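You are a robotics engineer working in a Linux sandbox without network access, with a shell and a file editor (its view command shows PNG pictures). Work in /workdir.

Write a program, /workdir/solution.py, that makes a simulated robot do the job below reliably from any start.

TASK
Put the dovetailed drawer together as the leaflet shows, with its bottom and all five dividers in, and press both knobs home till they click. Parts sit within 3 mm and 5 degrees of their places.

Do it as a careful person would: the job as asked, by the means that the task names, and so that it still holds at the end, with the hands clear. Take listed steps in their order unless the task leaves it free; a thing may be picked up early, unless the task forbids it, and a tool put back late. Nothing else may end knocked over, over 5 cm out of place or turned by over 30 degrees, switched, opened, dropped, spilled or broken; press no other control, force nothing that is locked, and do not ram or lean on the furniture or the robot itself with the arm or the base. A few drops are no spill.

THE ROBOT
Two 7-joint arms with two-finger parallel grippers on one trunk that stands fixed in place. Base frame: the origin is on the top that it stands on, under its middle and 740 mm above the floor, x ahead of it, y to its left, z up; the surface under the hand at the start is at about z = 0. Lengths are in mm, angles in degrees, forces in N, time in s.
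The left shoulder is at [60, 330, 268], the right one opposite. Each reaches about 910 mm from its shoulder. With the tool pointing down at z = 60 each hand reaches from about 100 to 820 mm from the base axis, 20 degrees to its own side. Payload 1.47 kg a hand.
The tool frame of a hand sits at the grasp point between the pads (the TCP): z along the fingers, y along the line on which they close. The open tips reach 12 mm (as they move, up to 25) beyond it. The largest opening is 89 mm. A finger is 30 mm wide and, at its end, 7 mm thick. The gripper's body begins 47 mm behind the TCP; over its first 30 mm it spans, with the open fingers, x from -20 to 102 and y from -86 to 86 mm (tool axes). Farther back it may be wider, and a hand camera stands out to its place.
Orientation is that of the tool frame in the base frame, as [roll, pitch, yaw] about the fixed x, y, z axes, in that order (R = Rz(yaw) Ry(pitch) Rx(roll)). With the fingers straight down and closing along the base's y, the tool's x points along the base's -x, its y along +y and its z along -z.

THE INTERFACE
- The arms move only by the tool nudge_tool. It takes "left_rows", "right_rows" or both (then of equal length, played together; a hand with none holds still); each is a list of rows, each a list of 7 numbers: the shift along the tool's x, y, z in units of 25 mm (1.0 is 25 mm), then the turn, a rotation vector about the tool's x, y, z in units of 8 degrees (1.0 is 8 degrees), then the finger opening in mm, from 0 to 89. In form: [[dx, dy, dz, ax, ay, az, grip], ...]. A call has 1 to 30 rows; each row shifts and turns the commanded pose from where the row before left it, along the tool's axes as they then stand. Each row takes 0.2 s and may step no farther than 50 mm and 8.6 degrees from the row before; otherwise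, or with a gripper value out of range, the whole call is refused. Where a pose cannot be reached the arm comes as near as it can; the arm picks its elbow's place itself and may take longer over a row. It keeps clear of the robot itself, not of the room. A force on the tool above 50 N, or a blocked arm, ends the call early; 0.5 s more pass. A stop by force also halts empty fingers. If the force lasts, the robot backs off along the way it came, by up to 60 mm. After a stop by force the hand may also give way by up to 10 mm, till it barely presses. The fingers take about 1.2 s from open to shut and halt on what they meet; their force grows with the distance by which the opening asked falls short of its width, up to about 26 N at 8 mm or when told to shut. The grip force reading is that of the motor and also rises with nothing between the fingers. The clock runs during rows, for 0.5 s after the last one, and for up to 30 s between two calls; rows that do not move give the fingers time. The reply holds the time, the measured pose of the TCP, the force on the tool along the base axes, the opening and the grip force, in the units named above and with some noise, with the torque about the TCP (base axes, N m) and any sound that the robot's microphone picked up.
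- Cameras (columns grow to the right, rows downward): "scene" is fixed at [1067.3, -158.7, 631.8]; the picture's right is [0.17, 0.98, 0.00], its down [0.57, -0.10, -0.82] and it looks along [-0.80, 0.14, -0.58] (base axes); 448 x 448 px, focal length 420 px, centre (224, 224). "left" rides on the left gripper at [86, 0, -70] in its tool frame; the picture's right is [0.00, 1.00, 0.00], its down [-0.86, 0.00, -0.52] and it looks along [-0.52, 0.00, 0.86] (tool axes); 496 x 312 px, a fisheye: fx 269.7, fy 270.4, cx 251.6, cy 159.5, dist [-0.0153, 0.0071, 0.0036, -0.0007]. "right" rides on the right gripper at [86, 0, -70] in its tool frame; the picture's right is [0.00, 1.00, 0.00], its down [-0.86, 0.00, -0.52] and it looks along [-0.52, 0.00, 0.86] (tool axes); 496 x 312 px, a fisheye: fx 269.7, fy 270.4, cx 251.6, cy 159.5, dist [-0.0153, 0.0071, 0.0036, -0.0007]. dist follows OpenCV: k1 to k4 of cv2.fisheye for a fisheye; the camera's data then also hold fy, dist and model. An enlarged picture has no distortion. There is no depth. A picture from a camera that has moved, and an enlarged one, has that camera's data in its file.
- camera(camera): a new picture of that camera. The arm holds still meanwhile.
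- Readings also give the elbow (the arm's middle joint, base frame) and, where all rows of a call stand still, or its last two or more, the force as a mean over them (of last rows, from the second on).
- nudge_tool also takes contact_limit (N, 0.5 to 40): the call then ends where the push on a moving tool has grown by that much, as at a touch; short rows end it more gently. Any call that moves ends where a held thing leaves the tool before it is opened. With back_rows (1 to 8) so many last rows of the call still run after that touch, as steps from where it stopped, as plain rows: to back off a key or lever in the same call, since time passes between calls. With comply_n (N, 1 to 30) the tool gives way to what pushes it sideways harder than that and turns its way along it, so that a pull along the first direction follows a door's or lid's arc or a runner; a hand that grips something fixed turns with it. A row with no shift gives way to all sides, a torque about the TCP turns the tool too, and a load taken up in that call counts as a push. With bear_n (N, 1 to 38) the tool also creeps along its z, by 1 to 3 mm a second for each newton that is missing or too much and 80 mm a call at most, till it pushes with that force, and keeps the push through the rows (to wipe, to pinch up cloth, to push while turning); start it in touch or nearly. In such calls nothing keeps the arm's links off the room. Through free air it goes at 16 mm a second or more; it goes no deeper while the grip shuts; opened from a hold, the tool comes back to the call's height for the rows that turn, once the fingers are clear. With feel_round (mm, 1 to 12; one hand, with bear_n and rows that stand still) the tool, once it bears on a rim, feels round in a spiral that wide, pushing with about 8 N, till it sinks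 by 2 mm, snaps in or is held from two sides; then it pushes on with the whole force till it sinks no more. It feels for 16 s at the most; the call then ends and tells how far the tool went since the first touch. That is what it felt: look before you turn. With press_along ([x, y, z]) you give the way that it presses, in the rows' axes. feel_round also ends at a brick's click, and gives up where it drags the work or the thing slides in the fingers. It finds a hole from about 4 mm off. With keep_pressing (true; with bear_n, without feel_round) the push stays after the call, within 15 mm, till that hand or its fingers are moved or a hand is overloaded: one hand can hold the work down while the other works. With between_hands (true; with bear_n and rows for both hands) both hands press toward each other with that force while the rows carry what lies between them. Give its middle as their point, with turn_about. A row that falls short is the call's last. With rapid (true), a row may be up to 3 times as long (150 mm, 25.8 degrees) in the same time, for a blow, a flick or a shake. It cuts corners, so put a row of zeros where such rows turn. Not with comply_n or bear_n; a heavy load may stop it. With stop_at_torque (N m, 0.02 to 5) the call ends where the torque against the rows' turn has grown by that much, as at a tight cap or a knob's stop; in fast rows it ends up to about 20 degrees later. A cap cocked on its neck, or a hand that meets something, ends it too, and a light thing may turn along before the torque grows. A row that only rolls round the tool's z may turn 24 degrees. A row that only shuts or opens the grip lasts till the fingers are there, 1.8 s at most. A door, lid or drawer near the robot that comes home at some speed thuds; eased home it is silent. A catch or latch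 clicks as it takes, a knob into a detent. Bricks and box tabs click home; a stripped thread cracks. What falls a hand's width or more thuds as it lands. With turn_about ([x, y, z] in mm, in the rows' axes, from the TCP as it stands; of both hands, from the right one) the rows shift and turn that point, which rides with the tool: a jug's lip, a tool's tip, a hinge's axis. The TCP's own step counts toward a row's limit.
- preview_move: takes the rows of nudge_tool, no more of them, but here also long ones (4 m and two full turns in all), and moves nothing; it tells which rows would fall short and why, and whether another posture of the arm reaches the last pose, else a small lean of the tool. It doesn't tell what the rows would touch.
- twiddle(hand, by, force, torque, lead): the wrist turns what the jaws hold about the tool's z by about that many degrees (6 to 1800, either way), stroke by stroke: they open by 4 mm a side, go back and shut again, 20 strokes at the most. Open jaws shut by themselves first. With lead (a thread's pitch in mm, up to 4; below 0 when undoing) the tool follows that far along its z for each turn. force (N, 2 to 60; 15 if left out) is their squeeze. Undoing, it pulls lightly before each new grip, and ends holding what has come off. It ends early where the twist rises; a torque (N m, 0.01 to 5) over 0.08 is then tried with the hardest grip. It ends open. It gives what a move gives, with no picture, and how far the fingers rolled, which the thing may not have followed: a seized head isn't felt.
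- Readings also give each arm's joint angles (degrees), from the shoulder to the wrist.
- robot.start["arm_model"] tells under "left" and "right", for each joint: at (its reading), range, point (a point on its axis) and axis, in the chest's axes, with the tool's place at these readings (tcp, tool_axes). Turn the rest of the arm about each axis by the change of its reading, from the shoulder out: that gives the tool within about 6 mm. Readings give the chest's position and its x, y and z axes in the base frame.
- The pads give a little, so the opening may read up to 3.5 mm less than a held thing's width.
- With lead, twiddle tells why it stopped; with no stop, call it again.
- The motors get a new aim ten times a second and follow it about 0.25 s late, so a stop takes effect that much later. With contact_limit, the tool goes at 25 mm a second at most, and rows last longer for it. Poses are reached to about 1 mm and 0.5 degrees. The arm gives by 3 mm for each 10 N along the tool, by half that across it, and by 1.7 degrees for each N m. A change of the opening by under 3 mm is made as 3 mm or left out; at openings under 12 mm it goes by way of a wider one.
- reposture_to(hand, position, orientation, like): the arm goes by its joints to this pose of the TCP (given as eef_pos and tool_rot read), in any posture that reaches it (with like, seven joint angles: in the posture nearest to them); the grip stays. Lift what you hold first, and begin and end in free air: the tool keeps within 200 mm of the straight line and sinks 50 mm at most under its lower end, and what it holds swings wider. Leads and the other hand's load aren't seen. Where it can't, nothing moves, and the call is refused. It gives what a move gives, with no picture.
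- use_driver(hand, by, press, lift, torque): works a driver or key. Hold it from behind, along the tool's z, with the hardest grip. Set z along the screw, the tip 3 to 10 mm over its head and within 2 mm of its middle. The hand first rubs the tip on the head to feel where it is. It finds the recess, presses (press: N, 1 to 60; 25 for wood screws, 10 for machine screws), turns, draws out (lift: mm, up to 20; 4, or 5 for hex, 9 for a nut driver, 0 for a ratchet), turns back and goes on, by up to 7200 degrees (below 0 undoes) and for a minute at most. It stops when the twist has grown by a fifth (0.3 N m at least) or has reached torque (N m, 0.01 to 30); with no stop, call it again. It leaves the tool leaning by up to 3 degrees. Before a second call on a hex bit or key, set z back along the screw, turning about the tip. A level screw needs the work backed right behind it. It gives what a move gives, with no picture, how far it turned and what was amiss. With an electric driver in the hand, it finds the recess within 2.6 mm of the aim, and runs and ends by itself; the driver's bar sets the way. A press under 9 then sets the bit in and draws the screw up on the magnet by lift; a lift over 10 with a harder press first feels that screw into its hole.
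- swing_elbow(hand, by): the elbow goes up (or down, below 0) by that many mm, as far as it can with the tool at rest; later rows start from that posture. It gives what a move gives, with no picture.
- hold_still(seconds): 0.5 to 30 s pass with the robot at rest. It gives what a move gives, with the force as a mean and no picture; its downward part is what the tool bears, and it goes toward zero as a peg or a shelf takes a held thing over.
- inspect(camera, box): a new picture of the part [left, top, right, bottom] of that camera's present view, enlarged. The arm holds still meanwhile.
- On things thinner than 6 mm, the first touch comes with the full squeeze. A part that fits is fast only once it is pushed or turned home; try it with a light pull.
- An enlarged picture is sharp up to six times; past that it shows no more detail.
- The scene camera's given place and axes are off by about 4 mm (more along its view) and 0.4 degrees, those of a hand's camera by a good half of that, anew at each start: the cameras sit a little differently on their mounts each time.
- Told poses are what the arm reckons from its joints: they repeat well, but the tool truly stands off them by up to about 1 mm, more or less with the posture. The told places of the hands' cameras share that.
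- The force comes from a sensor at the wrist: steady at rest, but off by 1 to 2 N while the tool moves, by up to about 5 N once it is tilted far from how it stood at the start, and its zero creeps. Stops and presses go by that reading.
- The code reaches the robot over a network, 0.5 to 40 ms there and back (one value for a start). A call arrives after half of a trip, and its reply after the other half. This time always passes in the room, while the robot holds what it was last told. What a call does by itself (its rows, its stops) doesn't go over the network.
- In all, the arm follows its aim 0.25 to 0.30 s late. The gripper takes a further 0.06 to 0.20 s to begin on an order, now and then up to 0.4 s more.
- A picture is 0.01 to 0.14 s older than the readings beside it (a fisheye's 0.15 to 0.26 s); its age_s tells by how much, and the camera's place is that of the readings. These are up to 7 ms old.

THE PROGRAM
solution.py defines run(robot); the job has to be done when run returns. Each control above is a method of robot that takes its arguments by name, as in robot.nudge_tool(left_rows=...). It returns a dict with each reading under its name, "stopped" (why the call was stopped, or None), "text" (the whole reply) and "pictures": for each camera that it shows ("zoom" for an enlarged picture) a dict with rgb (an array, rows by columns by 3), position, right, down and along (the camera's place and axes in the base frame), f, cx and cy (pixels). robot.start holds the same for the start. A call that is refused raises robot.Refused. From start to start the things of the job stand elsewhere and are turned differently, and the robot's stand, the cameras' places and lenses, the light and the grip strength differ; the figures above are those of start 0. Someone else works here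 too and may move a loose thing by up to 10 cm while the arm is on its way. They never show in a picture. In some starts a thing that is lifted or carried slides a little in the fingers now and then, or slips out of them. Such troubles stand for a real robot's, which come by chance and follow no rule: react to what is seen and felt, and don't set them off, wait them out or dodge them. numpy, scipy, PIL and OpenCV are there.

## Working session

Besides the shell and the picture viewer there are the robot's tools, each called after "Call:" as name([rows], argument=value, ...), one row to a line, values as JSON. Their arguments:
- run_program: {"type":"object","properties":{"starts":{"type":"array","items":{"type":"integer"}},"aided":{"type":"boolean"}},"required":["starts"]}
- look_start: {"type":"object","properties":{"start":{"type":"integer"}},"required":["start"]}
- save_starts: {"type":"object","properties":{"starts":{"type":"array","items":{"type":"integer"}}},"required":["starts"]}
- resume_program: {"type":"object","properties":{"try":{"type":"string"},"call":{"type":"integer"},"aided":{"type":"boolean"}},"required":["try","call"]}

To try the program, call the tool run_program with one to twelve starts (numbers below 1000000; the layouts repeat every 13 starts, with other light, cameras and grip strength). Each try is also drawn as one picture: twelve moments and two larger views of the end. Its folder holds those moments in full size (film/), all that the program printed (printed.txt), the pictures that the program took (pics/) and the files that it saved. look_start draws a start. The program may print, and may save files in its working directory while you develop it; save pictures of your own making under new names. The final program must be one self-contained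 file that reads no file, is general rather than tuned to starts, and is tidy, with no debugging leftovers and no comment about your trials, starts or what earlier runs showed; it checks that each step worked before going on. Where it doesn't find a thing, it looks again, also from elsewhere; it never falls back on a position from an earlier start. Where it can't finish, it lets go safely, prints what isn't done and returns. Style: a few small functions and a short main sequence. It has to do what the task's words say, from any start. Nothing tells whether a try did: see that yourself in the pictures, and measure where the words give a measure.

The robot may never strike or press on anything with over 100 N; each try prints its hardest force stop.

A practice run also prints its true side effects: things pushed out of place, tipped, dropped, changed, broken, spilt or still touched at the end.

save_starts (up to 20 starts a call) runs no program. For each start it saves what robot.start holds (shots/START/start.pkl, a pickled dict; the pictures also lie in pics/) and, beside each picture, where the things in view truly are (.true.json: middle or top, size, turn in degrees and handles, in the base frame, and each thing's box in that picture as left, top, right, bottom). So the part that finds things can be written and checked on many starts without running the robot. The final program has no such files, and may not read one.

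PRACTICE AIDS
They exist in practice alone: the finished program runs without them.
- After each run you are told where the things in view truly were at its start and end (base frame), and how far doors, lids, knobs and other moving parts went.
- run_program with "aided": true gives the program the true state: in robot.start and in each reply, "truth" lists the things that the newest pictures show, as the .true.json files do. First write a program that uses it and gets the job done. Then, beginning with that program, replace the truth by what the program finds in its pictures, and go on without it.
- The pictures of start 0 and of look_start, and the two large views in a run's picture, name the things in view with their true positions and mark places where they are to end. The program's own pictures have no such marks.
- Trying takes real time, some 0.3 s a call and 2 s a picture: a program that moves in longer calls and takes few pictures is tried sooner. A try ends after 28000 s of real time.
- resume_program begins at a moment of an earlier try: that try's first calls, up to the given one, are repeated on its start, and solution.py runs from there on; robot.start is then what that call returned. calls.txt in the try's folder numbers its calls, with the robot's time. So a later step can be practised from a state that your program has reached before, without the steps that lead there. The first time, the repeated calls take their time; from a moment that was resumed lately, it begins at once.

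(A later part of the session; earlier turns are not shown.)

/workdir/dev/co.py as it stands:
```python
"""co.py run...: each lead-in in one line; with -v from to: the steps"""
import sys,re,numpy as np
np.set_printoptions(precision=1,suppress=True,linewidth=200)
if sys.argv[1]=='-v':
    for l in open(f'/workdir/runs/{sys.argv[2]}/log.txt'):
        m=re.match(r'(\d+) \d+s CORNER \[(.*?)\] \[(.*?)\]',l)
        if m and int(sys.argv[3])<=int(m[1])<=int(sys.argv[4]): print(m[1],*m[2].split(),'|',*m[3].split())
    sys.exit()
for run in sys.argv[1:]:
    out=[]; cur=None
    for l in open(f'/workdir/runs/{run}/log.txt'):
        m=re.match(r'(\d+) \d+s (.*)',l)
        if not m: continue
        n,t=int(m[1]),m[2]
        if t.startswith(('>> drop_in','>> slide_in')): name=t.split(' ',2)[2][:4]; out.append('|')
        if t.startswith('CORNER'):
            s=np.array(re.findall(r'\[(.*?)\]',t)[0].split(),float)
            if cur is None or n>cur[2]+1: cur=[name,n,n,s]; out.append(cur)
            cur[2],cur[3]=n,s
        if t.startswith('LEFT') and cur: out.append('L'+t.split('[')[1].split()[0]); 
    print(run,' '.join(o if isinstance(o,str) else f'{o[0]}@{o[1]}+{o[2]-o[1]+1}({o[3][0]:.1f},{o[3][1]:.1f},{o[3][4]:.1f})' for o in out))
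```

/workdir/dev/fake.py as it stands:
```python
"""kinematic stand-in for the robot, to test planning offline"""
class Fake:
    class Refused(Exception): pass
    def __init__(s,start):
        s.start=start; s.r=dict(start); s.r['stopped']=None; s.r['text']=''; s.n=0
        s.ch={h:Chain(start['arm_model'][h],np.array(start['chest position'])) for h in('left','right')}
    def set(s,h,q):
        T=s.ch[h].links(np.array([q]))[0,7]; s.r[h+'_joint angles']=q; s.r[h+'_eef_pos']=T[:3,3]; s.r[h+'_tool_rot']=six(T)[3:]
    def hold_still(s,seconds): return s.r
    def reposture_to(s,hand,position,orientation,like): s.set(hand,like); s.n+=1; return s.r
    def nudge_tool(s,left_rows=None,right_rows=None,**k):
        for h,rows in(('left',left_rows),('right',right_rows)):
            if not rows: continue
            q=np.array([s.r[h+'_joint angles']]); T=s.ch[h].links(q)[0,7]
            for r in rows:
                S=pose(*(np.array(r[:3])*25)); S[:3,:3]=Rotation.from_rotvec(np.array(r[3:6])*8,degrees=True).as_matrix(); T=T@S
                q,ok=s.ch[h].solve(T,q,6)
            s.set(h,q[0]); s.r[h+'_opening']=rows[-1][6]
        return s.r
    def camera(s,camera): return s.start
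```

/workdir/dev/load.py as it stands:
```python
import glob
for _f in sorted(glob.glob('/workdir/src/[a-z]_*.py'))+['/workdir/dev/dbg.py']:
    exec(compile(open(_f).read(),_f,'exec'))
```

View /workdir/pics/m.png

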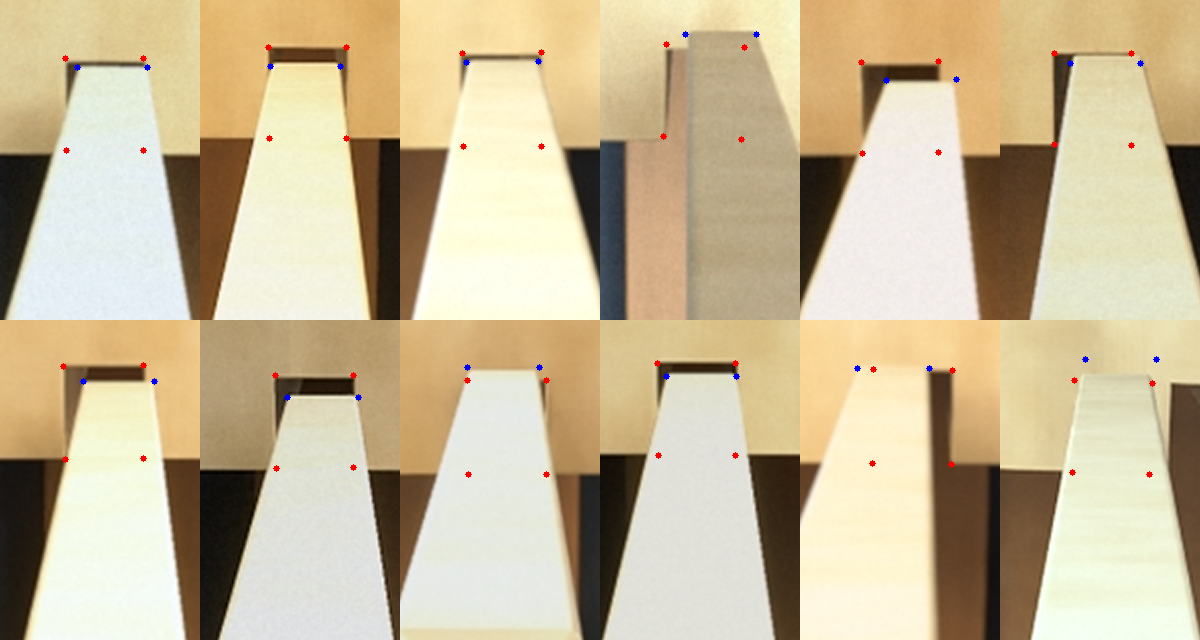

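```bash
cd /workdir; grep "^442 " runs/035_start73/calls.txt | cut -c1-600; python3 dev/fl.py 035_start71 395 478 | cut -c1-200; python3 dev/co.py -v 035_start71 426 474 | awk '{printf "%s %s %s %s | %s %s %s;  ", $1,$2,$3,$4,$10,$11,$14} NR%3==0{print ""}'; echo; python3 dev/fl.py 035_start80 370 552 | cut -c1-200;  python3 dev/fl.py 035_start81 360 454 | cut -c1-200
```

```text
442 633.7 s nudge_tool
397 F21/5v fro .99[0 -0.2 -1]0.2/130 ls .82[0.7 -0.4 -0.2]0.2/38 rs .85[-0.1 -0.2 -0]0.5/38 bot .91[-0.6 0.3 1.4]0.2/40
404 F22/5v fro 1[0.1 -0.1 -1.1]0.2/130 ls .81[0.8 -0.4 -0.1]0.2/38 rs .86[-0.1 -0.2 -0.1]0.5/38 bot .89[-0.5 0.4 1.7]0.3/40
412 F23/5v fro .92[0 0.3 -1.5]0.1/130 ls .89[0.8 -0.3 -0]0.1/38 rs .88[0 -0.1 -0.4]0.4/38 bot .89[-0.6 0.1 -0.2]0.3/38
423 F24/6v fro .91[-0.2 0.5 -1.7]0.1/130 ls .91[1.4 -0.3 0.3]0.0/38 rs .91[0 -0.1 -0.5]0.1/38 bot .87[-0.2 0.1 -0.8]0.3/38
478 Setback: the bottom does not go in @478
478 >> stand_clear
426 0.7 0. 0. | -0.1 -0.1 -0.;  427 0.7 0. -1. | -0. 0.1 -0.;  428 0.7 0. -2. | -0.1 0.3 -0.3;  
429 0.7 0. -3. | -0.1 -0.1 0.1;  430 0.7 0. -4. | -0.1 0.4 -0.3;  431 0.7 0. -5. | -0.1 -0.2 0.3;  
432 0.7 0. -6. | -0.3 -0.2 0.2;  433 0.7 0. -7. | -0.1 -0. 0.3;  434 0.7 0. -8. | 0. -0.3 0.2;  
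435 0.7 0. -9. | 0.2 0.4 0.;  436 0.7 0. -10. | 0.4 0.7 0.3;  437 0.7 0. -7.5 | -0.1 0.1 0.5;  
438 0.7 1.3 -7.5 | 0. -0.2 0.3;  439 0.7 1.3 -8.5 | 0.1 -0.4 0.4;  440 0.7 1.3 -9.5 | -0.3 1.2 0.1;  
441 0.7 1.3 -7. | 0.1 0.4 -0.4;  442 0.7 -1.3 -7. | -0.1 -0.1 0.4;  443 0.7 -1.3 -8. | -0.2 0.6 0.1;  
444 0.7 -1.3 -9. | -0.4 1.3 -0.2;  445 0.7 -1.3 -6.5 | -0.3 0.1 -0.1;  446 1.9 0. -6.5 | -0.1 0.3 -0.3;  
447 1.9 0. -7.5 | -0.2 0.2 0.1;  448 1.9 0. -8.5 | -0.2 0.6 -0.2;  449 1.9 0. -9.5 | 0.1 2.3 0.3;  
450 1.9 0. -7. | -0.2 0. 0.1;  451 1.3 2.6 -7. | -0.2 0. 0.2;  452 1.3 2.6 -8. | -0.1 -0.1 0.2;  
453 1.3 2.6 -9. | -0. 1.4 -0.1;  454 1.3 2.6 -6.5 | -0.2 -0.1 0.2;  455 1.3 -2.6 -6.5 | 0.1 -0.1 0.1;  
456 1.3 -2.6 -7.5 | -0. 0.2 -0.;  457 1.3 -2.6 -8.5 | -0. 0.6 -0.1;  458 1.3 -2.6 -9.5 | -0.2 2.3 -0.3;  
459 1.3 -2.6 -7. | -0.3 0.1 0.;  460 2.5 1.3 -7. | -0.1 0.2 -0.2;  461 2.5 1.3 -8. | -0. 0.1 0.2;  
462 2.5 1.3 -9. | -0. 0.2 0.;  463 2.5 1.3 -10. | -0.1 2.3 -0.;  464 2.5 1.3 -7.5 | -0.1 -0.4 0.5;  
465 2.5 -1.3 -7.5 | -0.3 -0.1 0.4;  466 2.5 -1.3 -8.5 | -0.6 0.1 0.3;  467 2.5 -1.3 -9.5 | -0.5 2.4 0.2;  
468 2.5 -1.3 -7. | -0. -0. 0.3;  469 3.3 0. -7. | -0.1 -0.1 0.2;  470 3.3 0. -8. | -0.1 0.2 -0.2;  
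471 3.3 0. -9. | -0.1 0.5 0.3;  472 3.3 0. -10. | -0.2 2.2 -0.;  473 3.3 0. -7.5 | -0.2 -0.4 0.3;  

370 F25/5v fro .95[-0.7 2.3 -0.3]-0.2/129 ls .92[2.2 1 0.2]-0.5/38 rs .75[2 0.9 -0]-0.1/38 bot .89[0.6 0.5 4.5]-0.0/39
380 F26/6v fro .97[-0.9 0.9 -0.2]-0.5/129 ls .90[1.2 1.1 0.2]-0.6/38 rs .85[0.6 1.2 0.8]-0.1/38 bot .90[0.3 0.4 3]-0.1/38
436 F29/5v fro .95[-0.3 0 0.1]0.6/129 ls .86[1.2 0.5 1.7]-0.4/39 rs .93[0.6 0.2 2.2]-0.7/39 bot .71[-1.4 0.7 8.8]-0.2/39
436 LEFT bottom [9.2 7.1] 3.3
437 FEEL 8.2 7.9 [1.1 -4.2 0.3]
438 FEEL 8.2 7.8 [0.8 -3.8 0.5]
439 FEEL 8.2 7.5 [1 -2.4 -0.7]
441 FEEL 8.2 7.4 [1 -2.7 -0.7]
447 Setback: the bottom does not go in @447
447 >> stand_clear
450 >> slide_in_bottom bottom
457 F30/1v fro 1[-0.1 0.8 -0.7]0.1 ls .89[0.8 0.4 -0.6]-0.2 rs .95[-0.4 0.1 -0.6]0.3
472 F31/5v fro .95[-0.3 -0.2 0]-0.1/130 ls .76[1.3 0.5 0.9]-0.1/38 rs .89[0.1 0.6 0.7]0.3/38 bot .71[-1.4 0 6.1]-0.1/39
479 F32/5v fro .95[-0.3 -0.1 0.1]-0.2/130 ls .83[0.8 0.7 1.4]-0.1/38 rs .89[-0.2 0.4 0.5]0.1/38 bot .77[-1 -0.1 4.8]0.3/39
488 F35/6v fro .88[-1.4 0.8 -0]-0.4/130 ls .92[1.8 1.4 0.2]-0.6/38 rs .81[0 0.9 0]-0.5/38 bot .82[-0.3 0.3 2.5]0.1/38
498 F36/6v fro .90[-1.4 1.3 -0.3]-0.4/130 ls .90[2.4 1.1 -0.3]-0.9/38 rs .83[0.4 0.7 -0]-0.7/38 bot .86[0.7 0.2 2.1]0.3/39
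552 Setback: the bottom does not go in @552
552 >> stand_clear
364 F22/1v fro .98[0.1 -0.4 0.1]0.1 ls .93[-0.7 -1.4 0.1]-0.2 rs .78[-0.2 -0.6 0.1]0.4
377 F23/5v fro 1[0.5 0.4 -3.1]-0.2/129 ls .74[1.3 -0.5 -1]0.0/38 rs .68[0 -1.4 -1.6]0.2/38 bot .87[1.6 1.1 1.8]0.4/40
384 F24/5v fro .99[0.5 1 -3.2]-0.1/129 ls .89[1.4 -0.5 0]0.0/38 rs .83[0.7 -1.1 -1.7]0.4/38 bot .89[1.6 1.2 0.9]0.4/40
392 F25/5v fro .82[0.3 0.7 -3]-0.2/129 ls .69[0.2 -0.4 1.8]0.0/38 rs .85[0.5 -1 -1]0.4/38 bot .92[2.2 0.3 0.7]-0.1/39
400 F26/5v fro .89[1.2 0.8 -3.5]-0.3/129 ls .78[0.6 -0.3 0.8]0.0/38 rs .85[0.4 -0.9 -2.1]0.4/38 bot .89[1.5 0.8 0.2]0.1/39
454 Setback: the bottom does not go in @454
454 >> stand_clear
```

```bash
cd /workdir; python3 dev/rf.py 035_start71 24;  grep "^4[2-7][0-9] " runs/035_start71/log.txt | grep nudge | cut -c1-190 | sed 's/limNone//' | awk 'NR%3==1' | head -20
```

```text
424 640s    nudge r n1  pos [ 340.1 -247.1  202.8] rot [-128.2   -0.2   15.3] F [-0.4 -0.5 -0.6] M [-0.08, 0.01, -0.04] o 4.8 q [ -1 -16 -15 146  40  82 -47]   
427 644s    nudge r n4  pos [ 340.1 -247.   202.7] rot [-128.2   -0.2   15.3] F [-0.3 -0.5 -0.5] M [-0.09, 0.02, -0.03] o 4.8 q [ -1 -16 -15 146  40  82 -47]   
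430 648s    nudge r n4  pos [ 342.5 -244.5  201. ] rot [-127.9    0.4   15.8] F [-0.5 -0.5 -0.4] M [-0.12, -0.02, -0.05] o 4.8 q [  0 -14 -15 145  40  83 -47]   
433 652s    nudge r n4  pos [ 343.9 -242.4  199.2] rot [-128.1    0.8   16.8] F [-0.1 -0.6 -0.3] M [-0.1, 0.03, -0.01] o 4.8 q [  0 -13 -15 144  40  83 -47]   
436 656s    nudge r n4  pos [ 346.4 -240.2  198.8] rot [-128.     1.3   17.2] F [ 0.1 -1.5 -0.3] M [-0.11, 0.01, -0.05] o 4.8 q [  0 -12 -14 143  40  83 -47]   
439 661s    nudge r n4  pos [ 344.9 -242.4  198.1] rot [-128.1    1.3   16.7] F [ 0.  -0.5 -0.7] M [-0.08, 0.04, 0.01] o 4.8 q [  0 -13 -15 144  40  83 -47]   
442 665s    nudge r n4  pos [ 344.5 -241.7  200.6] rot [-128.2    1.2   16.6] F [-0.1 -0.6 -0.4] M [-0.09, 0.03, 0.01] o 4.8 q [  0 -13 -14 144  40  83 -47]   
445 669s    nudge r n4  pos [ 343.5 -242.4  201.2] rot [-128.     1.    16.5] F [-0.4 -0.2 -0.2] M [-0.15, -0.01, -0.03] o 4.8 q [  0 -14 -15 144  40  83 -47]   
448 673s    nudge r n4  pos [ 344.6 -241.7  199.4] rot [-128.2    1.4   17. ] F [-0.5 -0.6 -0.1] M [-0.16, -0.02, -0.05] o 4.8 q [  0 -13 -14 144  40  83 -47]   
451 678s    nudge r n4  pos [ 343.8 -244.1  197.3] rot [-127.9    1.3   16.8] F [-0.2 -0.5 -0.3] M [-0.13, 0.01, -0.01] o 4.8 q [  0 -12 -15 144  40  83 -48]   
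454 682s    nudge r n4  pos [ 343.9 -244.2  197.5] rot [-128.1    1.1   16.6] F [-0.2 -0.4 -0.4] M [-0.13, 0.01, -0.01] o 4.8 q [  0 -13 -15 144  40  83 -47]   
457 686s    nudge r n4  pos [ 344.8 -240.   201.2] rot [-128.2    1.5   17.1] F [-0.2 -0.9 -0.4] M [-0.02, -0.01, -0.05] o 4.8 q [  0 -13 -14 144  40  83 -46]   
460 690s    nudge r n4  pos [ 342.5 -243.5  198.4] rot [-128.3    0.9   17. ] F [-0.4 -0.5 -0.5] M [-0.09, 0.0, -0.04] o 4.8 q [  0 -13 -15 144  39  83 -48]   
463 694s    nudge r n4  pos [ 345.  -241.8  198.5] rot [-128.     1.3   17.2] F [ 0.1 -2.2  0.9] M [-0.06, -0.08, -0.14] o 4.8 q [  0 -12 -15 144  40  83 -47]   
466 699s    nudge r n4  pos [ 343.2 -240.7  200. ] rot [-128.1    1.2   16.8] F [-0.2 -0.3  0.3] M [-0.17, -0.01, -0.01] o 4.8 q [  0 -13 -14 144  40  83 -47]   
469 703s    nudge r n4  pos [ 341.7 -243.   199.8] rot [-128.2    1.    16.6] F [-0.1 -0.5 -0.4] M [-0.12, 0.01, -0.01] o 4.8 q [  0 -14 -15 145  39  83 -47]   
472 707s    nudge r n4  pos [ 343.6 -241.8  199.5] rot [-128.     1.3   17.3] F [ 0. -2.  1.] M [-0.1, -0.07, -0.14] o 4.8 q [  0 -13 -15 144  39  83 -47]   
475 712s    nudge r n4  pos [ 350.9 -271.9  283.4] rot [-128.1    1.3   16.9] F [-0.1  0.  -0.5] M [-0.13, 0.03, 0.02] o 4.8 q [ -2 -17 -17 134  36  96 -40]   
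478 720s    nudge l n5  pos [259.7 -25.8 186.4] rot [179.8  -0.2  14.8] F [0.1 1.  0. ] M [-0.15, 0.0, 0.0] o 31.7 q [-37  38 107 131 -40  68 107]   
```

View /workdir/pics/m.png

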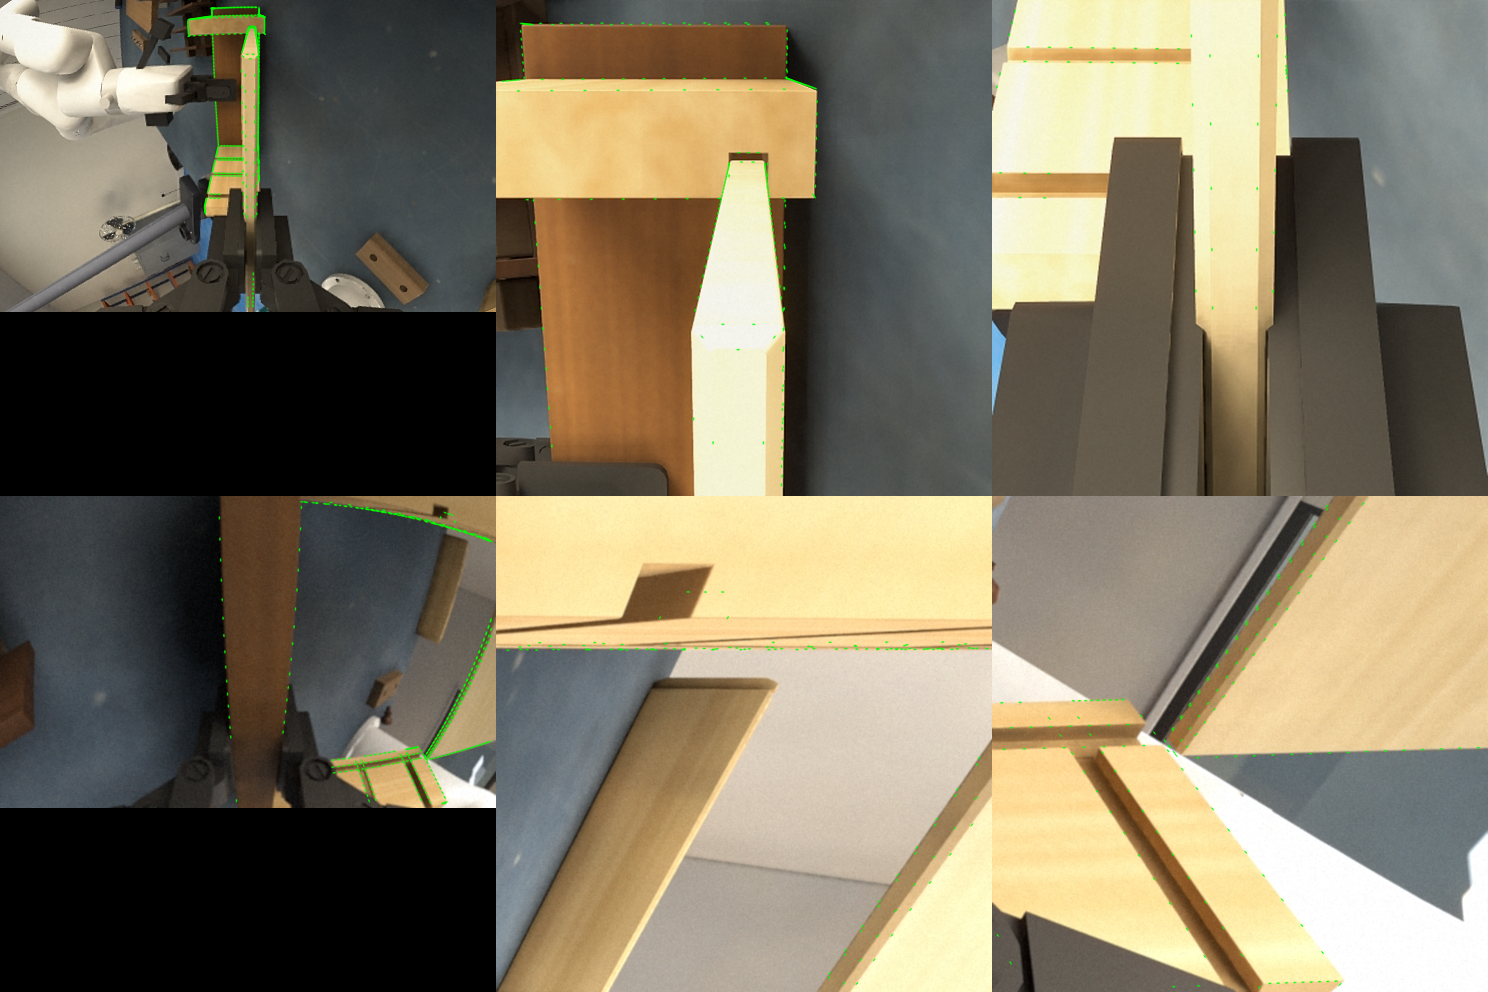

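```bash
cd /workdir && wc -l src/*.py && cat src/k_fit.py
```

```text
   66 src/a_geom.py
  147 src/b_parts.py
  218 src/c_vision.py
   61 src/d_chain.py
  245 src/e_arm.py
   53 src/f_ground.py
  124 src/g_cell.py
  134 src/h_find.py
  203 src/i_job.py
  118 src/j_hands.py
  217 src/k_fit.py
  253 src/l_steps.py
 1839 total
# ---------------------------------------------------------------- fitting a part into the drawer

def entry(part):
    """The shift from its seat at which the part is just clear of the drawer."""
    return np.array({"bottom": (0, 150, 0), "knob": (0, -15, 0)}.get(part.name, (0, 0, 66 - part.seat[2, 3])))


def guide(kit, part, y):
    """The drawer's pose as it counts for the part at this distance from the front: the sides may splay or sag."""
    if part in kit.sides + kit.knobs:
        return kit.drawer.world()
    frames, y = [side.world() @ inv(side.seat) for side in kit.sides], np.clip(y, 0, 144)
    a, b = (apply(T, (x, y, 10)) for T, x in zip(frames, (-SIDE_X, SIDE_X)))
    weights = (1, np.inf) if part.name in ("bottom", "short divider") else (np.inf, 1)
    T = pose(*(a + b) / 2)
    T[:3, :3] = Rotation.align_vectors([b - a, frames[0][:3, 1] + frames[1][:3, 1]], np.eye(3)[:2], weights)[0].as_matrix()
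    return T @ pose(0, -y, -10)


def misfit(kit, part, seat):
    """How far each corner of the part is from its place; the corners that a side carries count from that side."""
    places, carriers = apply(seat, part.corners()), [side.world() @ inv(side.seat) for side in kit.sides]
    frames = [kit.drawer.world()] * 2 if part in kit.sides + kit.knobs else carriers
    return np.where(places[:, :1] < 0, *[apply(inv(T) @ part.world(), part.corners()) for T in frames]) - places


def sight(arm, kit, search, spots=(), loose=None):
    """Measure the drawer, and a held or loose part, in the same pictures; with the other hand's too if it looks on."""
    tipped, views = kit.drawer.parent is not None, arm.look(*spots)
    free = {kit.drawer: (1.5, 1.5, 1.5, 0.7, 0.4, 0.5) if tipped else (1.5, 1.5, 0.7, 0, 0, 0.5)}
    if arm.other.watching:
        free[arm.other.witness] = 1.5, 1.5, 1.5, 0.3, 0.3, 0.3
        views += arm.other.look(*spots, camera=arm.other.witness)
    for side in kit.sides:
        if side.parent is kit.drawer:
            free[side] = (0, 0, 1.5, 0.3, 1, 0.7) if tipped else (0, 0, 0, 0, 0, 0.2 if kit.back.parent is kit.drawer else 0.7)
    if loose:
        free[loose] = 0.5, 0.5, 2, 0, 1, 0.3
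    if arm.held:
        free[arm.held] = in_hand(arm.held)
    before = {side: side.local for side in kit.sides if side.parent is kit.drawer and side is not loose}
    seen = refit(views, arm.cell.bodies, free, search, arm.held, [kit.front, arm.held, loose])
    for side in before:
        if gap(side.local, side.seat)[1] > 3.5:
            side.local = before[side]
    if arm.held and seen[arm.held] < SURE:
        raise Trouble(f"the {arm.held.name} is not to be seen between the fingers")
    if max(seen.get(board, 0) for board in kit.boards if board.parent is kit.drawer) < SURE:
        raise Trouble("the drawer is not where it was")
    if loose and seen[loose] < SURE:
        loose.attach(None)
        raise Trouble(f"the {loose.name} is not in its seat")


class Corners:
    """Leads the two corners of a held sheet in by feel, one after the other, so gently that it does not turn in the fingers."""

    TOUCH = 0.9
    TRIES = (0, 0), (0, 1.3), (0, -1.3), (1.2, 0), (0.6, 2.6), (0.6, -2.6), (1.8, 1.3), (1.8, -1.3), (2.6, 0)

    def __init__(self, line):
        self.arm, self.length, self.depth = line.arm, line.part.size[0], 16 if line.part.name == "bottom" else 10
        self.frame = line.place(line.start) @ inv(line.part.seat) @ line.seat
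        self.tool = inv(self.frame) @ self.arm.aim
        self.shifts, self.loads = np.zeros((2, 2, 3))  # of each corner: along the sheet, through it and outward
        self.arm.move(wait=3)
        self.zero = np.array([self.arm.force, self.arm.torque])

    def step(self):
        """Bring the corners to their shifts, and feel the load on each."""
        _, swing, lean = np.degrees((self.shifts[1] - self.shifts[0]) / self.length)
        self.arm.move(self.frame @ pose(*self.shifts.mean(0), ry=-lean, rz=swing) @ self.tool, wait=3)
        force, torque = ([self.arm.force, self.arm.torque] - self.zero) @ self.frame[:3, :3]
        moment = torque + np.cross(apply(inv(self.frame), self.arm.hand.local[:3, 3]), force)
        self.loads = force / 2 + np.outer((-1, 1), np.cross(moment, (1, 0, 0))) / self.length
        print("CORNER", self.shifts.ravel(), self.loads.ravel())

    def enter(self, k):
        """Lead corner k in; where it is stopped, lift it off and try a little to one side, or away from its end."""
        start, depth = self.shifts[k, :2].copy(), self.depth
        for inward, across in self.TRIES:
            self.shifts[:, 0], self.shifts[k:, 1] = start[0] + inward * (-1) ** k, start[1] + across
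            self.step()
            while self.loads[:, 2].sum() < self.TOUCH:
                if self.shifts[k, 2] <= -depth:
                    return True
                self.shifts[k, 2] -= 1
                self.step()
            depth = max(depth, 4 - self.shifts[k, 2])
            if depth > self.depth + 8:
                break
            self.shifts[k, 2] += 2.5
            self.step()
        return False

    def lead_in(self, inset):
        """Returns whether both corners are in. The first one comes from the inside, and then makes room for the second."""
        self.shifts[:, 0] = inset
        if not self.enter(0):
            return False
        for shift in np.linspace(self.shifts[0, 0], -inset - 0.4, 6)[1:]:
            if self.loads[:, 0].sum() < self.TOUCH:
                self.shifts[:, 0] = shift
                self.step()
        if not self.enter(1):
            return False
        self.shifts[:, 2] = self.shifts[:, 2].min()
        for _ in range(4):
            self.shifts[:, 0] += np.clip(0.3 * self.loads[:, 0].sum() - 0.3 * self.shifts[0, 0], -0.7, 0.7)
            self.shifts[:, 1] += 0.4 * self.loads[:, 1]
            self.step()
        return True


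class Insertion:
    """The line along which the held part goes into its seat; places on it count in mm before the seat."""

    def __init__(self, arm, kit, seat):
        self.arm, self.kit, self.seat, self.part = arm, kit, seat, arm.held
        self.start = norm(entry(self.part))
        self.out = entry(self.part) / self.start
        if not arm.move(self.place(self.start + 12) @ inv(self.part.local), step=5, contact_limit=7):
            raise Trouble(f"the {self.part.name} meets something on its way")

    def place(self, before):
        T = pose(*self.out * before) @ self.seat
        return guide(self.kit, self.part, T[1, 3]) @ T

    def outward(self):
        return (self.place(1) - self.place(0))[:3, 3]

    def standing(self):
        """How far before its seat each corner of the part is, and how far the worst is off its line."""
        errors = misfit(self.kit, self.part, self.seat)
        return errors @ self.out, abs(errors - np.outer(errors @ self.out, self.out)).max()

    def go(self, before, step, **options):
        """Move straight along the line, till the part's foremost corner is so far before its seat."""
        return self.arm.move(pose(*self.outward() * (before - self.standing()[0].min())) @ self.arm.aim, step=step, **options)

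    def line_up(self):
        """Stand the part just before the entry, by what the cameras see of both."""
        for search in (4, 0, 0):
            sight(self.arm, self.kit, search, ends(self.part, 0))
            lead = apply(self.part.local, (29, 0, 0) if self.part in self.kit.knobs else (0, 0, 0))
            T = self.place(self.start) @ inv(self.part.local)
            change = norm(apply(T, lead) - apply(self.arm.hand.local, lead))
            self.arm.steer(T, lead, self.outward())
            if change < 1.5 and not search:
                break

    def feel(self):
        """Bear lightly where the part has caught, and go from side to side. Returns whether it has sunk."""
        caught = self.standing()[0].mean()
        for along, width in ((0, 1.6), (0, 2.4), (1, 2.4), (0, 3.2)):
            T = self.arm.aim
            self.arm.move(T @ pose(along, width), T @ pose(-along, -width), T, step=0.45, bear_n=3)
            print("FEEL", round(caught, 1), self.standing()[0].mean().round(1), self.arm.force)
            if self.standing()[0].mean() < caught - 2:
                return True
        return False

    def push(self):
        """Go on to the seat, and look. Returns whether the part got there."""
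        knob = self.part in self.kit.knobs
        for _ in range(2 if knob else 3):
            self.go(-8, 1.2, contact_limit=10 if knob else 5)
            sight(self.arm, self.kit, 4, ends(self.part))
            left, astray = self.standing()
            print("LEFT", self.part.name, left[[0, 4]], astray.round(1))
            if max(left.mean() + 0.5, astray) < (7 if self.part is self.kit.bottom else 3.5):
                return True
            if not (knob or self.feel()):
                break
        return False

    def slide_home(self):
        """Bring the lined-up part into its seat and let go of it; where it catches, back out and line it up afresh."""
        spread = norm(np.subtract(*[apply(side.world(), (76, 0, 10)) for side in self.kit.sides])) - 2 * SIDE_X
        inset = {"bottom": 0.6 - spread / 2, "long divider": 0.8, "short divider": 1.5}.get(self.part.name)
        try:
            for tries_left in range(1 if self.part is self.kit.bottom else 3)[::-1]:
                if (inset is None or Corners(self).lead_in(inset)) and self.push():
                    let_go(self.arm, self.kit.drawer)
                    return self.assume_home()
                if tries_left:
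                    self.go(self.start + 4, 4)
                    self.line_up()
            raise Trouble(f"the {self.part.name} does not go in")
        finally:
            if self.arm.held:
                self.go(self.start + 15, 4)

    def assume_home(self):
        self.part.local = inv(self.kit.drawer.world()) @ self.place(0)

    def make_sure(self):
        """Look whether the board that was let go is home; where an end stands out, press it with the shut fingers."""
        arm, part = self.arm, self.part
        arm.move(arm.aim @ pose(z=-60), step=10)
        above = arm.aim
        for _ in range(4):
            sight(arm, self.kit, 4, ends(part), part)
            proud, astray = self.standing()
            print("PROUD", part.name, proud[[1, 5]], astray.round(1))
            if proud.max() < 2.2 and astray < 4.5:
                return self.assume_home()
            flip = 0 if above[:3, 0] @ part.world()[:3, 0] < 0 else 180
            T = part.world() @ pose(0.55 * part.corners()[np.argmax(proud), 0], 0, part.size[2] + 25, rz=flip) @ DOWN
            arm.move(T @ pose(z=-8), grip=0, wait=4)
            arm.move(T @ pose(z=proud.max() + 6), step=1.2, contact_limit=12)
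            arm.move(T @ pose(z=-8), above)
            self.assume_home()
        part.attach(None)
        raise Trouble(f"the {part.name} does not go home")
```

```bash
cd /workdir && cat src/l_steps.py
```

```text
# ---------------------------------------------------------------- the steps of the leaflet

def fetch(cell, kit, part):
    """Get the part into a hand that can bring it to its seat."""
    def plan():
        bodies = [b for b in cell.bodies if b is not part]
        picks = [(0, arm, inv(part.local)) for arm in cell.arms if arm.held is part] or ways_to_pick(cell, part, bodies)
        return best_way(cell, kit, kit.drawer.world(), part, bodies, picks)

    if part.world()[0, 3] < -2000 or kit.drawer.local is LOST:
        raise Trouble(f"the {'drawer' if kit.drawer.local is LOST else part.name} is not to be seen")
    way = plan()
    if way.cost > 30 and part in kit.knobs and part.parent is None:
        relay(cell, kit, part)
        way = plan()
    if way.arm is None:
        raise Trouble(f"no arm can bring the {part.name} to its place")
    if not way.picker.held:
        pick(way.picker, part, way.hold)
    if way.picker is not way.arm:
        hand_over(way.picker, way.grasp)
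    return way


def free_places(cell, kit, part, arm):
    """Places on the table with room for the part, handy for this arm, and the bodies that are in the way there."""
    site = Body("site", boxes=[((-116, -75, 0), (116, 150, 62))], local=kit.drawer.world())
    others = [p for p in cell.parts if p is not part] + [site]
    spots = cell.ground.SPOTS[::4, ::4].reshape(-1, 3)
    lack = np.maximum(part.size[0] / 2 + 30 - cell.ground.at(free_room(cell, others), spots), 0)
    order = np.argsort(10 * lack + norm(spots - (380, 0.4 * arm.chain.point[0, 1], 0), axis=1))
    places = [pose(*spot, rz=yaw_of(site.local) + 90 + yaw) for spot in spots[order[:8]] for yaw in (0, 60, -60)]
    return places, others + [cell.stand, cell.top]


def relay(cell, kit, knob):
    """Lay a knob at a free spot from which it can be taken to its hole."""
    upright = grasps(knob)[0]
    user = best_way(cell, kit, kit.drawer.world(), knob, [cell.stand, cell.top], [(0, arm, upright) for arm in cell.arms]).arm
    places, bodies = free_places(cell, kit, knob, user or cell.arms[0])
    picks, best = ways_to_pick(cell, knob, bodies[:-3] + bodies[-2:])[:3], (HOPELESS, None, None, None)
    for goal in (place @ Knob.LYING for place in places):
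        cost = lambda arm, hold: arm.plan([goal @ hold, raised(goal @ hold, 130)], 37, bodies=bodies, other_q=ASIDE)[0]
        if user and picks and best[0] > 5 + picks[0][0] and (later := cost(user, upright)) < 10:
            best = min([best] + [(later + now + cost(arm, hold), arm, hold, goal) for now, arm, hold in picks], key=lambda b: b[0])
    _, arm, hold, goal = best
    if arm is None:
        raise Trouble("a knob lies where no arm can take it")
    pick(arm, knob, hold)
    put_down(arm, goal @ hold @ knob.local)


def set_aside(cell, kit, arm):
    """Put the held part down at a free spot."""
    part = arm.held
    places, bodies = free_places(cell, kit, part, arm)
    level = raised(DOWN, -apply(DOWN @ part.local, part.corners())[:, 2].min())
    T = min((place @ level for place in places), key=lambda T: arm.plan([T, raised(T, 130)], arm.opening + 12, bodies=bodies)[0])
    put_down(arm, T @ part.local)


def stand_front(cell, kit, front):
    if front.local is not LOST and front.parent is None:
        kit.drawer.local = choose_site(cell, kit)
        for knob in kit.knobs:
            if (abs(apply(inv(kit.drawer.local), knob.world()[:3, 3])[:2] - (0, 45)) < (145, 135)).all():
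                relay(cell, kit, knob)
    put_down(fetch(cell, kit, front).arm, kit.drawer.world() @ front.seat)
    kit.drawer.local = front.world() @ inv(front.seat)
    front.attach(kit.drawer)


def approach(cell, kit, part):
    """Fetch a part and line it up with its seat, while the other hand's camera looks on. Returns its line of insertion."""
    way, site = fetch(cell, kit, part), kit.drawer.world()
    cell.go(way.arm, way_in(site, part, way.seat, inv(part.local)), part.size[1] + 6)
    sight(way.arm, kit, 6)
    line = Insertion(way.arm, kit, way.seat)
    T = line.place(0)
    if part in kit.knobs:
        cell.watch(way.arm, apply(T, (10, 0, 0)), (yaw_of(T) - 75, yaw_of(T) + 75))
    else:
        cell.watch(way.arm, T[:3, 3] * (1, 1, 0) + (0, 0, 65), (yaw_of(T) + 90, yaw_of(T) - 90))
    line.line_up()
    return line


def drop_in(cell, kit, part):
    line = approach(cell, kit, part)
    line.slide_home()
    line.make_sure()
    line.arm.move(raised(line.arm.aim, 70))


@contextmanager
def tipped_up(holder, kit, grasp):
    """Hold the drawer by its front with its rear raised, so that a hand can come level with the grooves."""
    sight(holder, kit, 5)
    site, offset = kit.drawer.world(), close_on(holder, kit.front, grasp)
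    kit.drawer.attach(holder.hand)
    holder.watching, holder.held, holder.witness.local = True, kit.drawer, np.eye(4)
    arc = [offset @ tilted(site, angle) @ kit.front.seat @ grasp for angle in range(0, TILT + 1, 2)]
    try:
        if not holder.move(*arc):
            raise Trouble("the drawer cannot be tipped")
        for side in kit.sides:
            side.local = side.local @ inv(side.pivot) @ pose(ry=2) @ side.pivot
        yield
    finally:
        holder.other.move(holder.other.aim @ pose(z=-15), raised(holder.other.aim @ pose(z=-15), 60))
        holder.move(*[T for T in arc[::-1] if gap(T, arc[0])[1] < gap(holder.aim, arc[0])[1] + 1])
        holder.watching, holder.held, kit.drawer.parent, kit.drawer.local = False, None, None, site
        for side in kit.sides:
            side.local = side.seat
        holder.move(grip=32, wait=1)
        holder.move(raised(holder.aim, 130))


def slide_in_bottom(cell, kit, bottom):
    way, site = fetch(cell, kit, bottom), kit.drawer.world()
    arm, holder = way.arm, way.arm.other
    cell.go(arm, way_in(site, bottom, way.seat, inv(bottom.local)), 12)
    holder.move(grip=36, wait=1)
    cell.go(holder, way.aid, 36, without=kit.front)
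    with tipped_up(holder, kit, inv(site @ kit.front.seat) @ way.aid[1]):
        for search in (6, 3):
            sight(arm, kit, search, [(apply(side.world(), (76, 0, 25)), 80) for side in kit.sides])
        line = Insertion(arm, kit, way.seat)
        line.line_up()
        line.slide_home()
        arm.move(arm.aim @ pose(z=-45), step=10)
    bottom.local = way.seat
    sight(holder, kit, 5)


def brace(arm, kit, knob):
    """Stand the shut fingers behind the back, in line with the knob."""
    site, T = kit.drawer.local, backing(knob.seat[0, 3])
    arm.move(grip=0, wait=1)
    arm.cell.go(arm, [site @ T, raised(site @ T, 130)], 0, without=kit.back)
    sight(arm, kit, 4)
    T, kit.drawer.local = kit.drawer.local @ T, site
    arm.move(raised(T, 60) @ pose(x=4))
    if not arm.move(T @ pose(x=4), step=4, contact_limit=6):
        raise Trouble("there is no room behind the drawer")
    arm.move(T)


def press(arm, kit, knob):
    """Press the knob that sits in its hole with the shut fingers, till it clicks."""
    site = kit.drawer.world()
    for force in (24, 32, 38, 38):
        arm.move(site @ pressing(knob, 14), step=4)
        if arm.clicked:
            break
        arm.move(grip=0, wait=1)
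        if arm.move(site @ pressing(knob, -22), step=1.5, contact_limit=force):
            knob.attach(None)
            raise Trouble("a knob is not in its hole")
        print("KNOB", force, arm.clicked, (inv(site @ pressing(knob, 0)) @ arm.hand.local)[:3, 3])
    knob.pressed = arm.clicked
    for hand, back, up in ((arm, 10, 110), (arm.other, 6, 130)):
        hand.move(hand.aim @ pose(back), raised(hand.aim @ pose(back), up))


def set_knob(cell, kit, knob):
    """Put the knob in its hole and press it home, against the other hand."""
    line = approach(cell, kit, knob)
    brace(line.arm.other, kit, knob)
    line.arm.clicked = False
    line.slide_home()
    press(line.arm, kit, knob)


def press_again(cell, kit, knob):
    """Press home a knob that has been left in its hole."""
    site, bodies = kit.drawer.world(), [b for b in cell.bodies if b is not knob]
    arm = best_way(cell, kit, site, knob, bodies, [(0, a, grasps(knob)[0]) for a in cell.arms]).arm or cell.arms[0]
    brace(arm.other, kit, knob)
    cell.go(arm, [site @ pressing(knob, 0), site @ pressing(knob, 14), raised(site @ pressing(knob, 14), 110)], 0, alone=False)
    sight(arm, kit, 5)
    arm.move(kit.drawer.world() @ pressing(knob, 14))
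    arm.clicked = False
    press(arm, kit, knob)


# ---------------------------------------------------------------- the job

def leaflet(kit):
    """The steps in their order, each with its part."""
    return ([(stand_front, kit.front)] + [(drop_in, side) for side in kit.sides] + [(slide_in_bottom, kit.bottom)]
            + [(drop_in, part) for part in [kit.back] + kit.dividers] + [(set_knob, knob) for knob in kit.knobs])


def assemble(cell, kit):
    """Do the steps that are still to be done."""
    for step, part in leaflet(kit):
        if part.parent is not kit.drawer:
            step(cell, kit, part)
        elif part in kit.knobs and not part.pressed:
            press_again(cell, kit, part)


def stand_clear(cell):
    """Draw both hands back from the work, and rest the arms."""
    for arm in sorted(cell.arms, key=lambda arm: arm.held is not None):
        if not arm.held and arm.grip < arm.opening - 3:
            arm.move(grip=min(arm.opening + 12, 89), wait=1)
        if arm.aim[2, 3] < 170 or arm.aim[2, 2] > -0.5:
            arm.move(arm.aim @ pose(z=-100), step=15)
    for arm in sorted(cell.arms, key=lambda arm: -arm.aim[2, 3]):
        cell.rest(arm)


def prepare(cell, kit, setbacks):
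    """Make ready for another go: a held part gets a few tries, else everything is looked for afresh."""
    if setbacks:
        stand_clear(cell)
    for arm in cell.arms:
        if arm.held and arm.held is not kit.bottom and setbacks[-3:] == [arm.held] * 3:
            set_aside(cell, kit, arm)
    if not any(arm.held for arm in cell.arms):
        take_stock(cell, kit)


def finish(cell, kit):
    """Put down what is still held, take the hands clear and say what is not done."""
    for _ in range(3):
        try:
            stand_clear(cell)
            for arm in (arm for arm in cell.arms if arm.held):
                set_aside(cell, kit, arm)
                cell.rest(arm)
            break
        except (Trouble, cell.robot.Refused) as trouble:
            print(f"Setback: {trouble}.")
    missing = [p.name for _, p in leaflet(kit) if p.parent is not kit.drawer or p in kit.knobs and not p.pressed]
    print(f"Not done: {', '.join(missing)}." if missing else "The drawer is together, and both knobs are home.")


def run(robot):
    cell, kit, setbacks = Cell(robot), Kit(), []
    while len(setbacks) < 10:
        try:
            prepare(cell, kit, setbacks)
            assemble(cell, kit)
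            break
        except (Trouble, robot.Refused) as trouble:
            print(f"Setback: {trouble}.")
            setbacks.append(cell.arms[0].held or cell.arms[1].held)
    finish(cell, kit)
```

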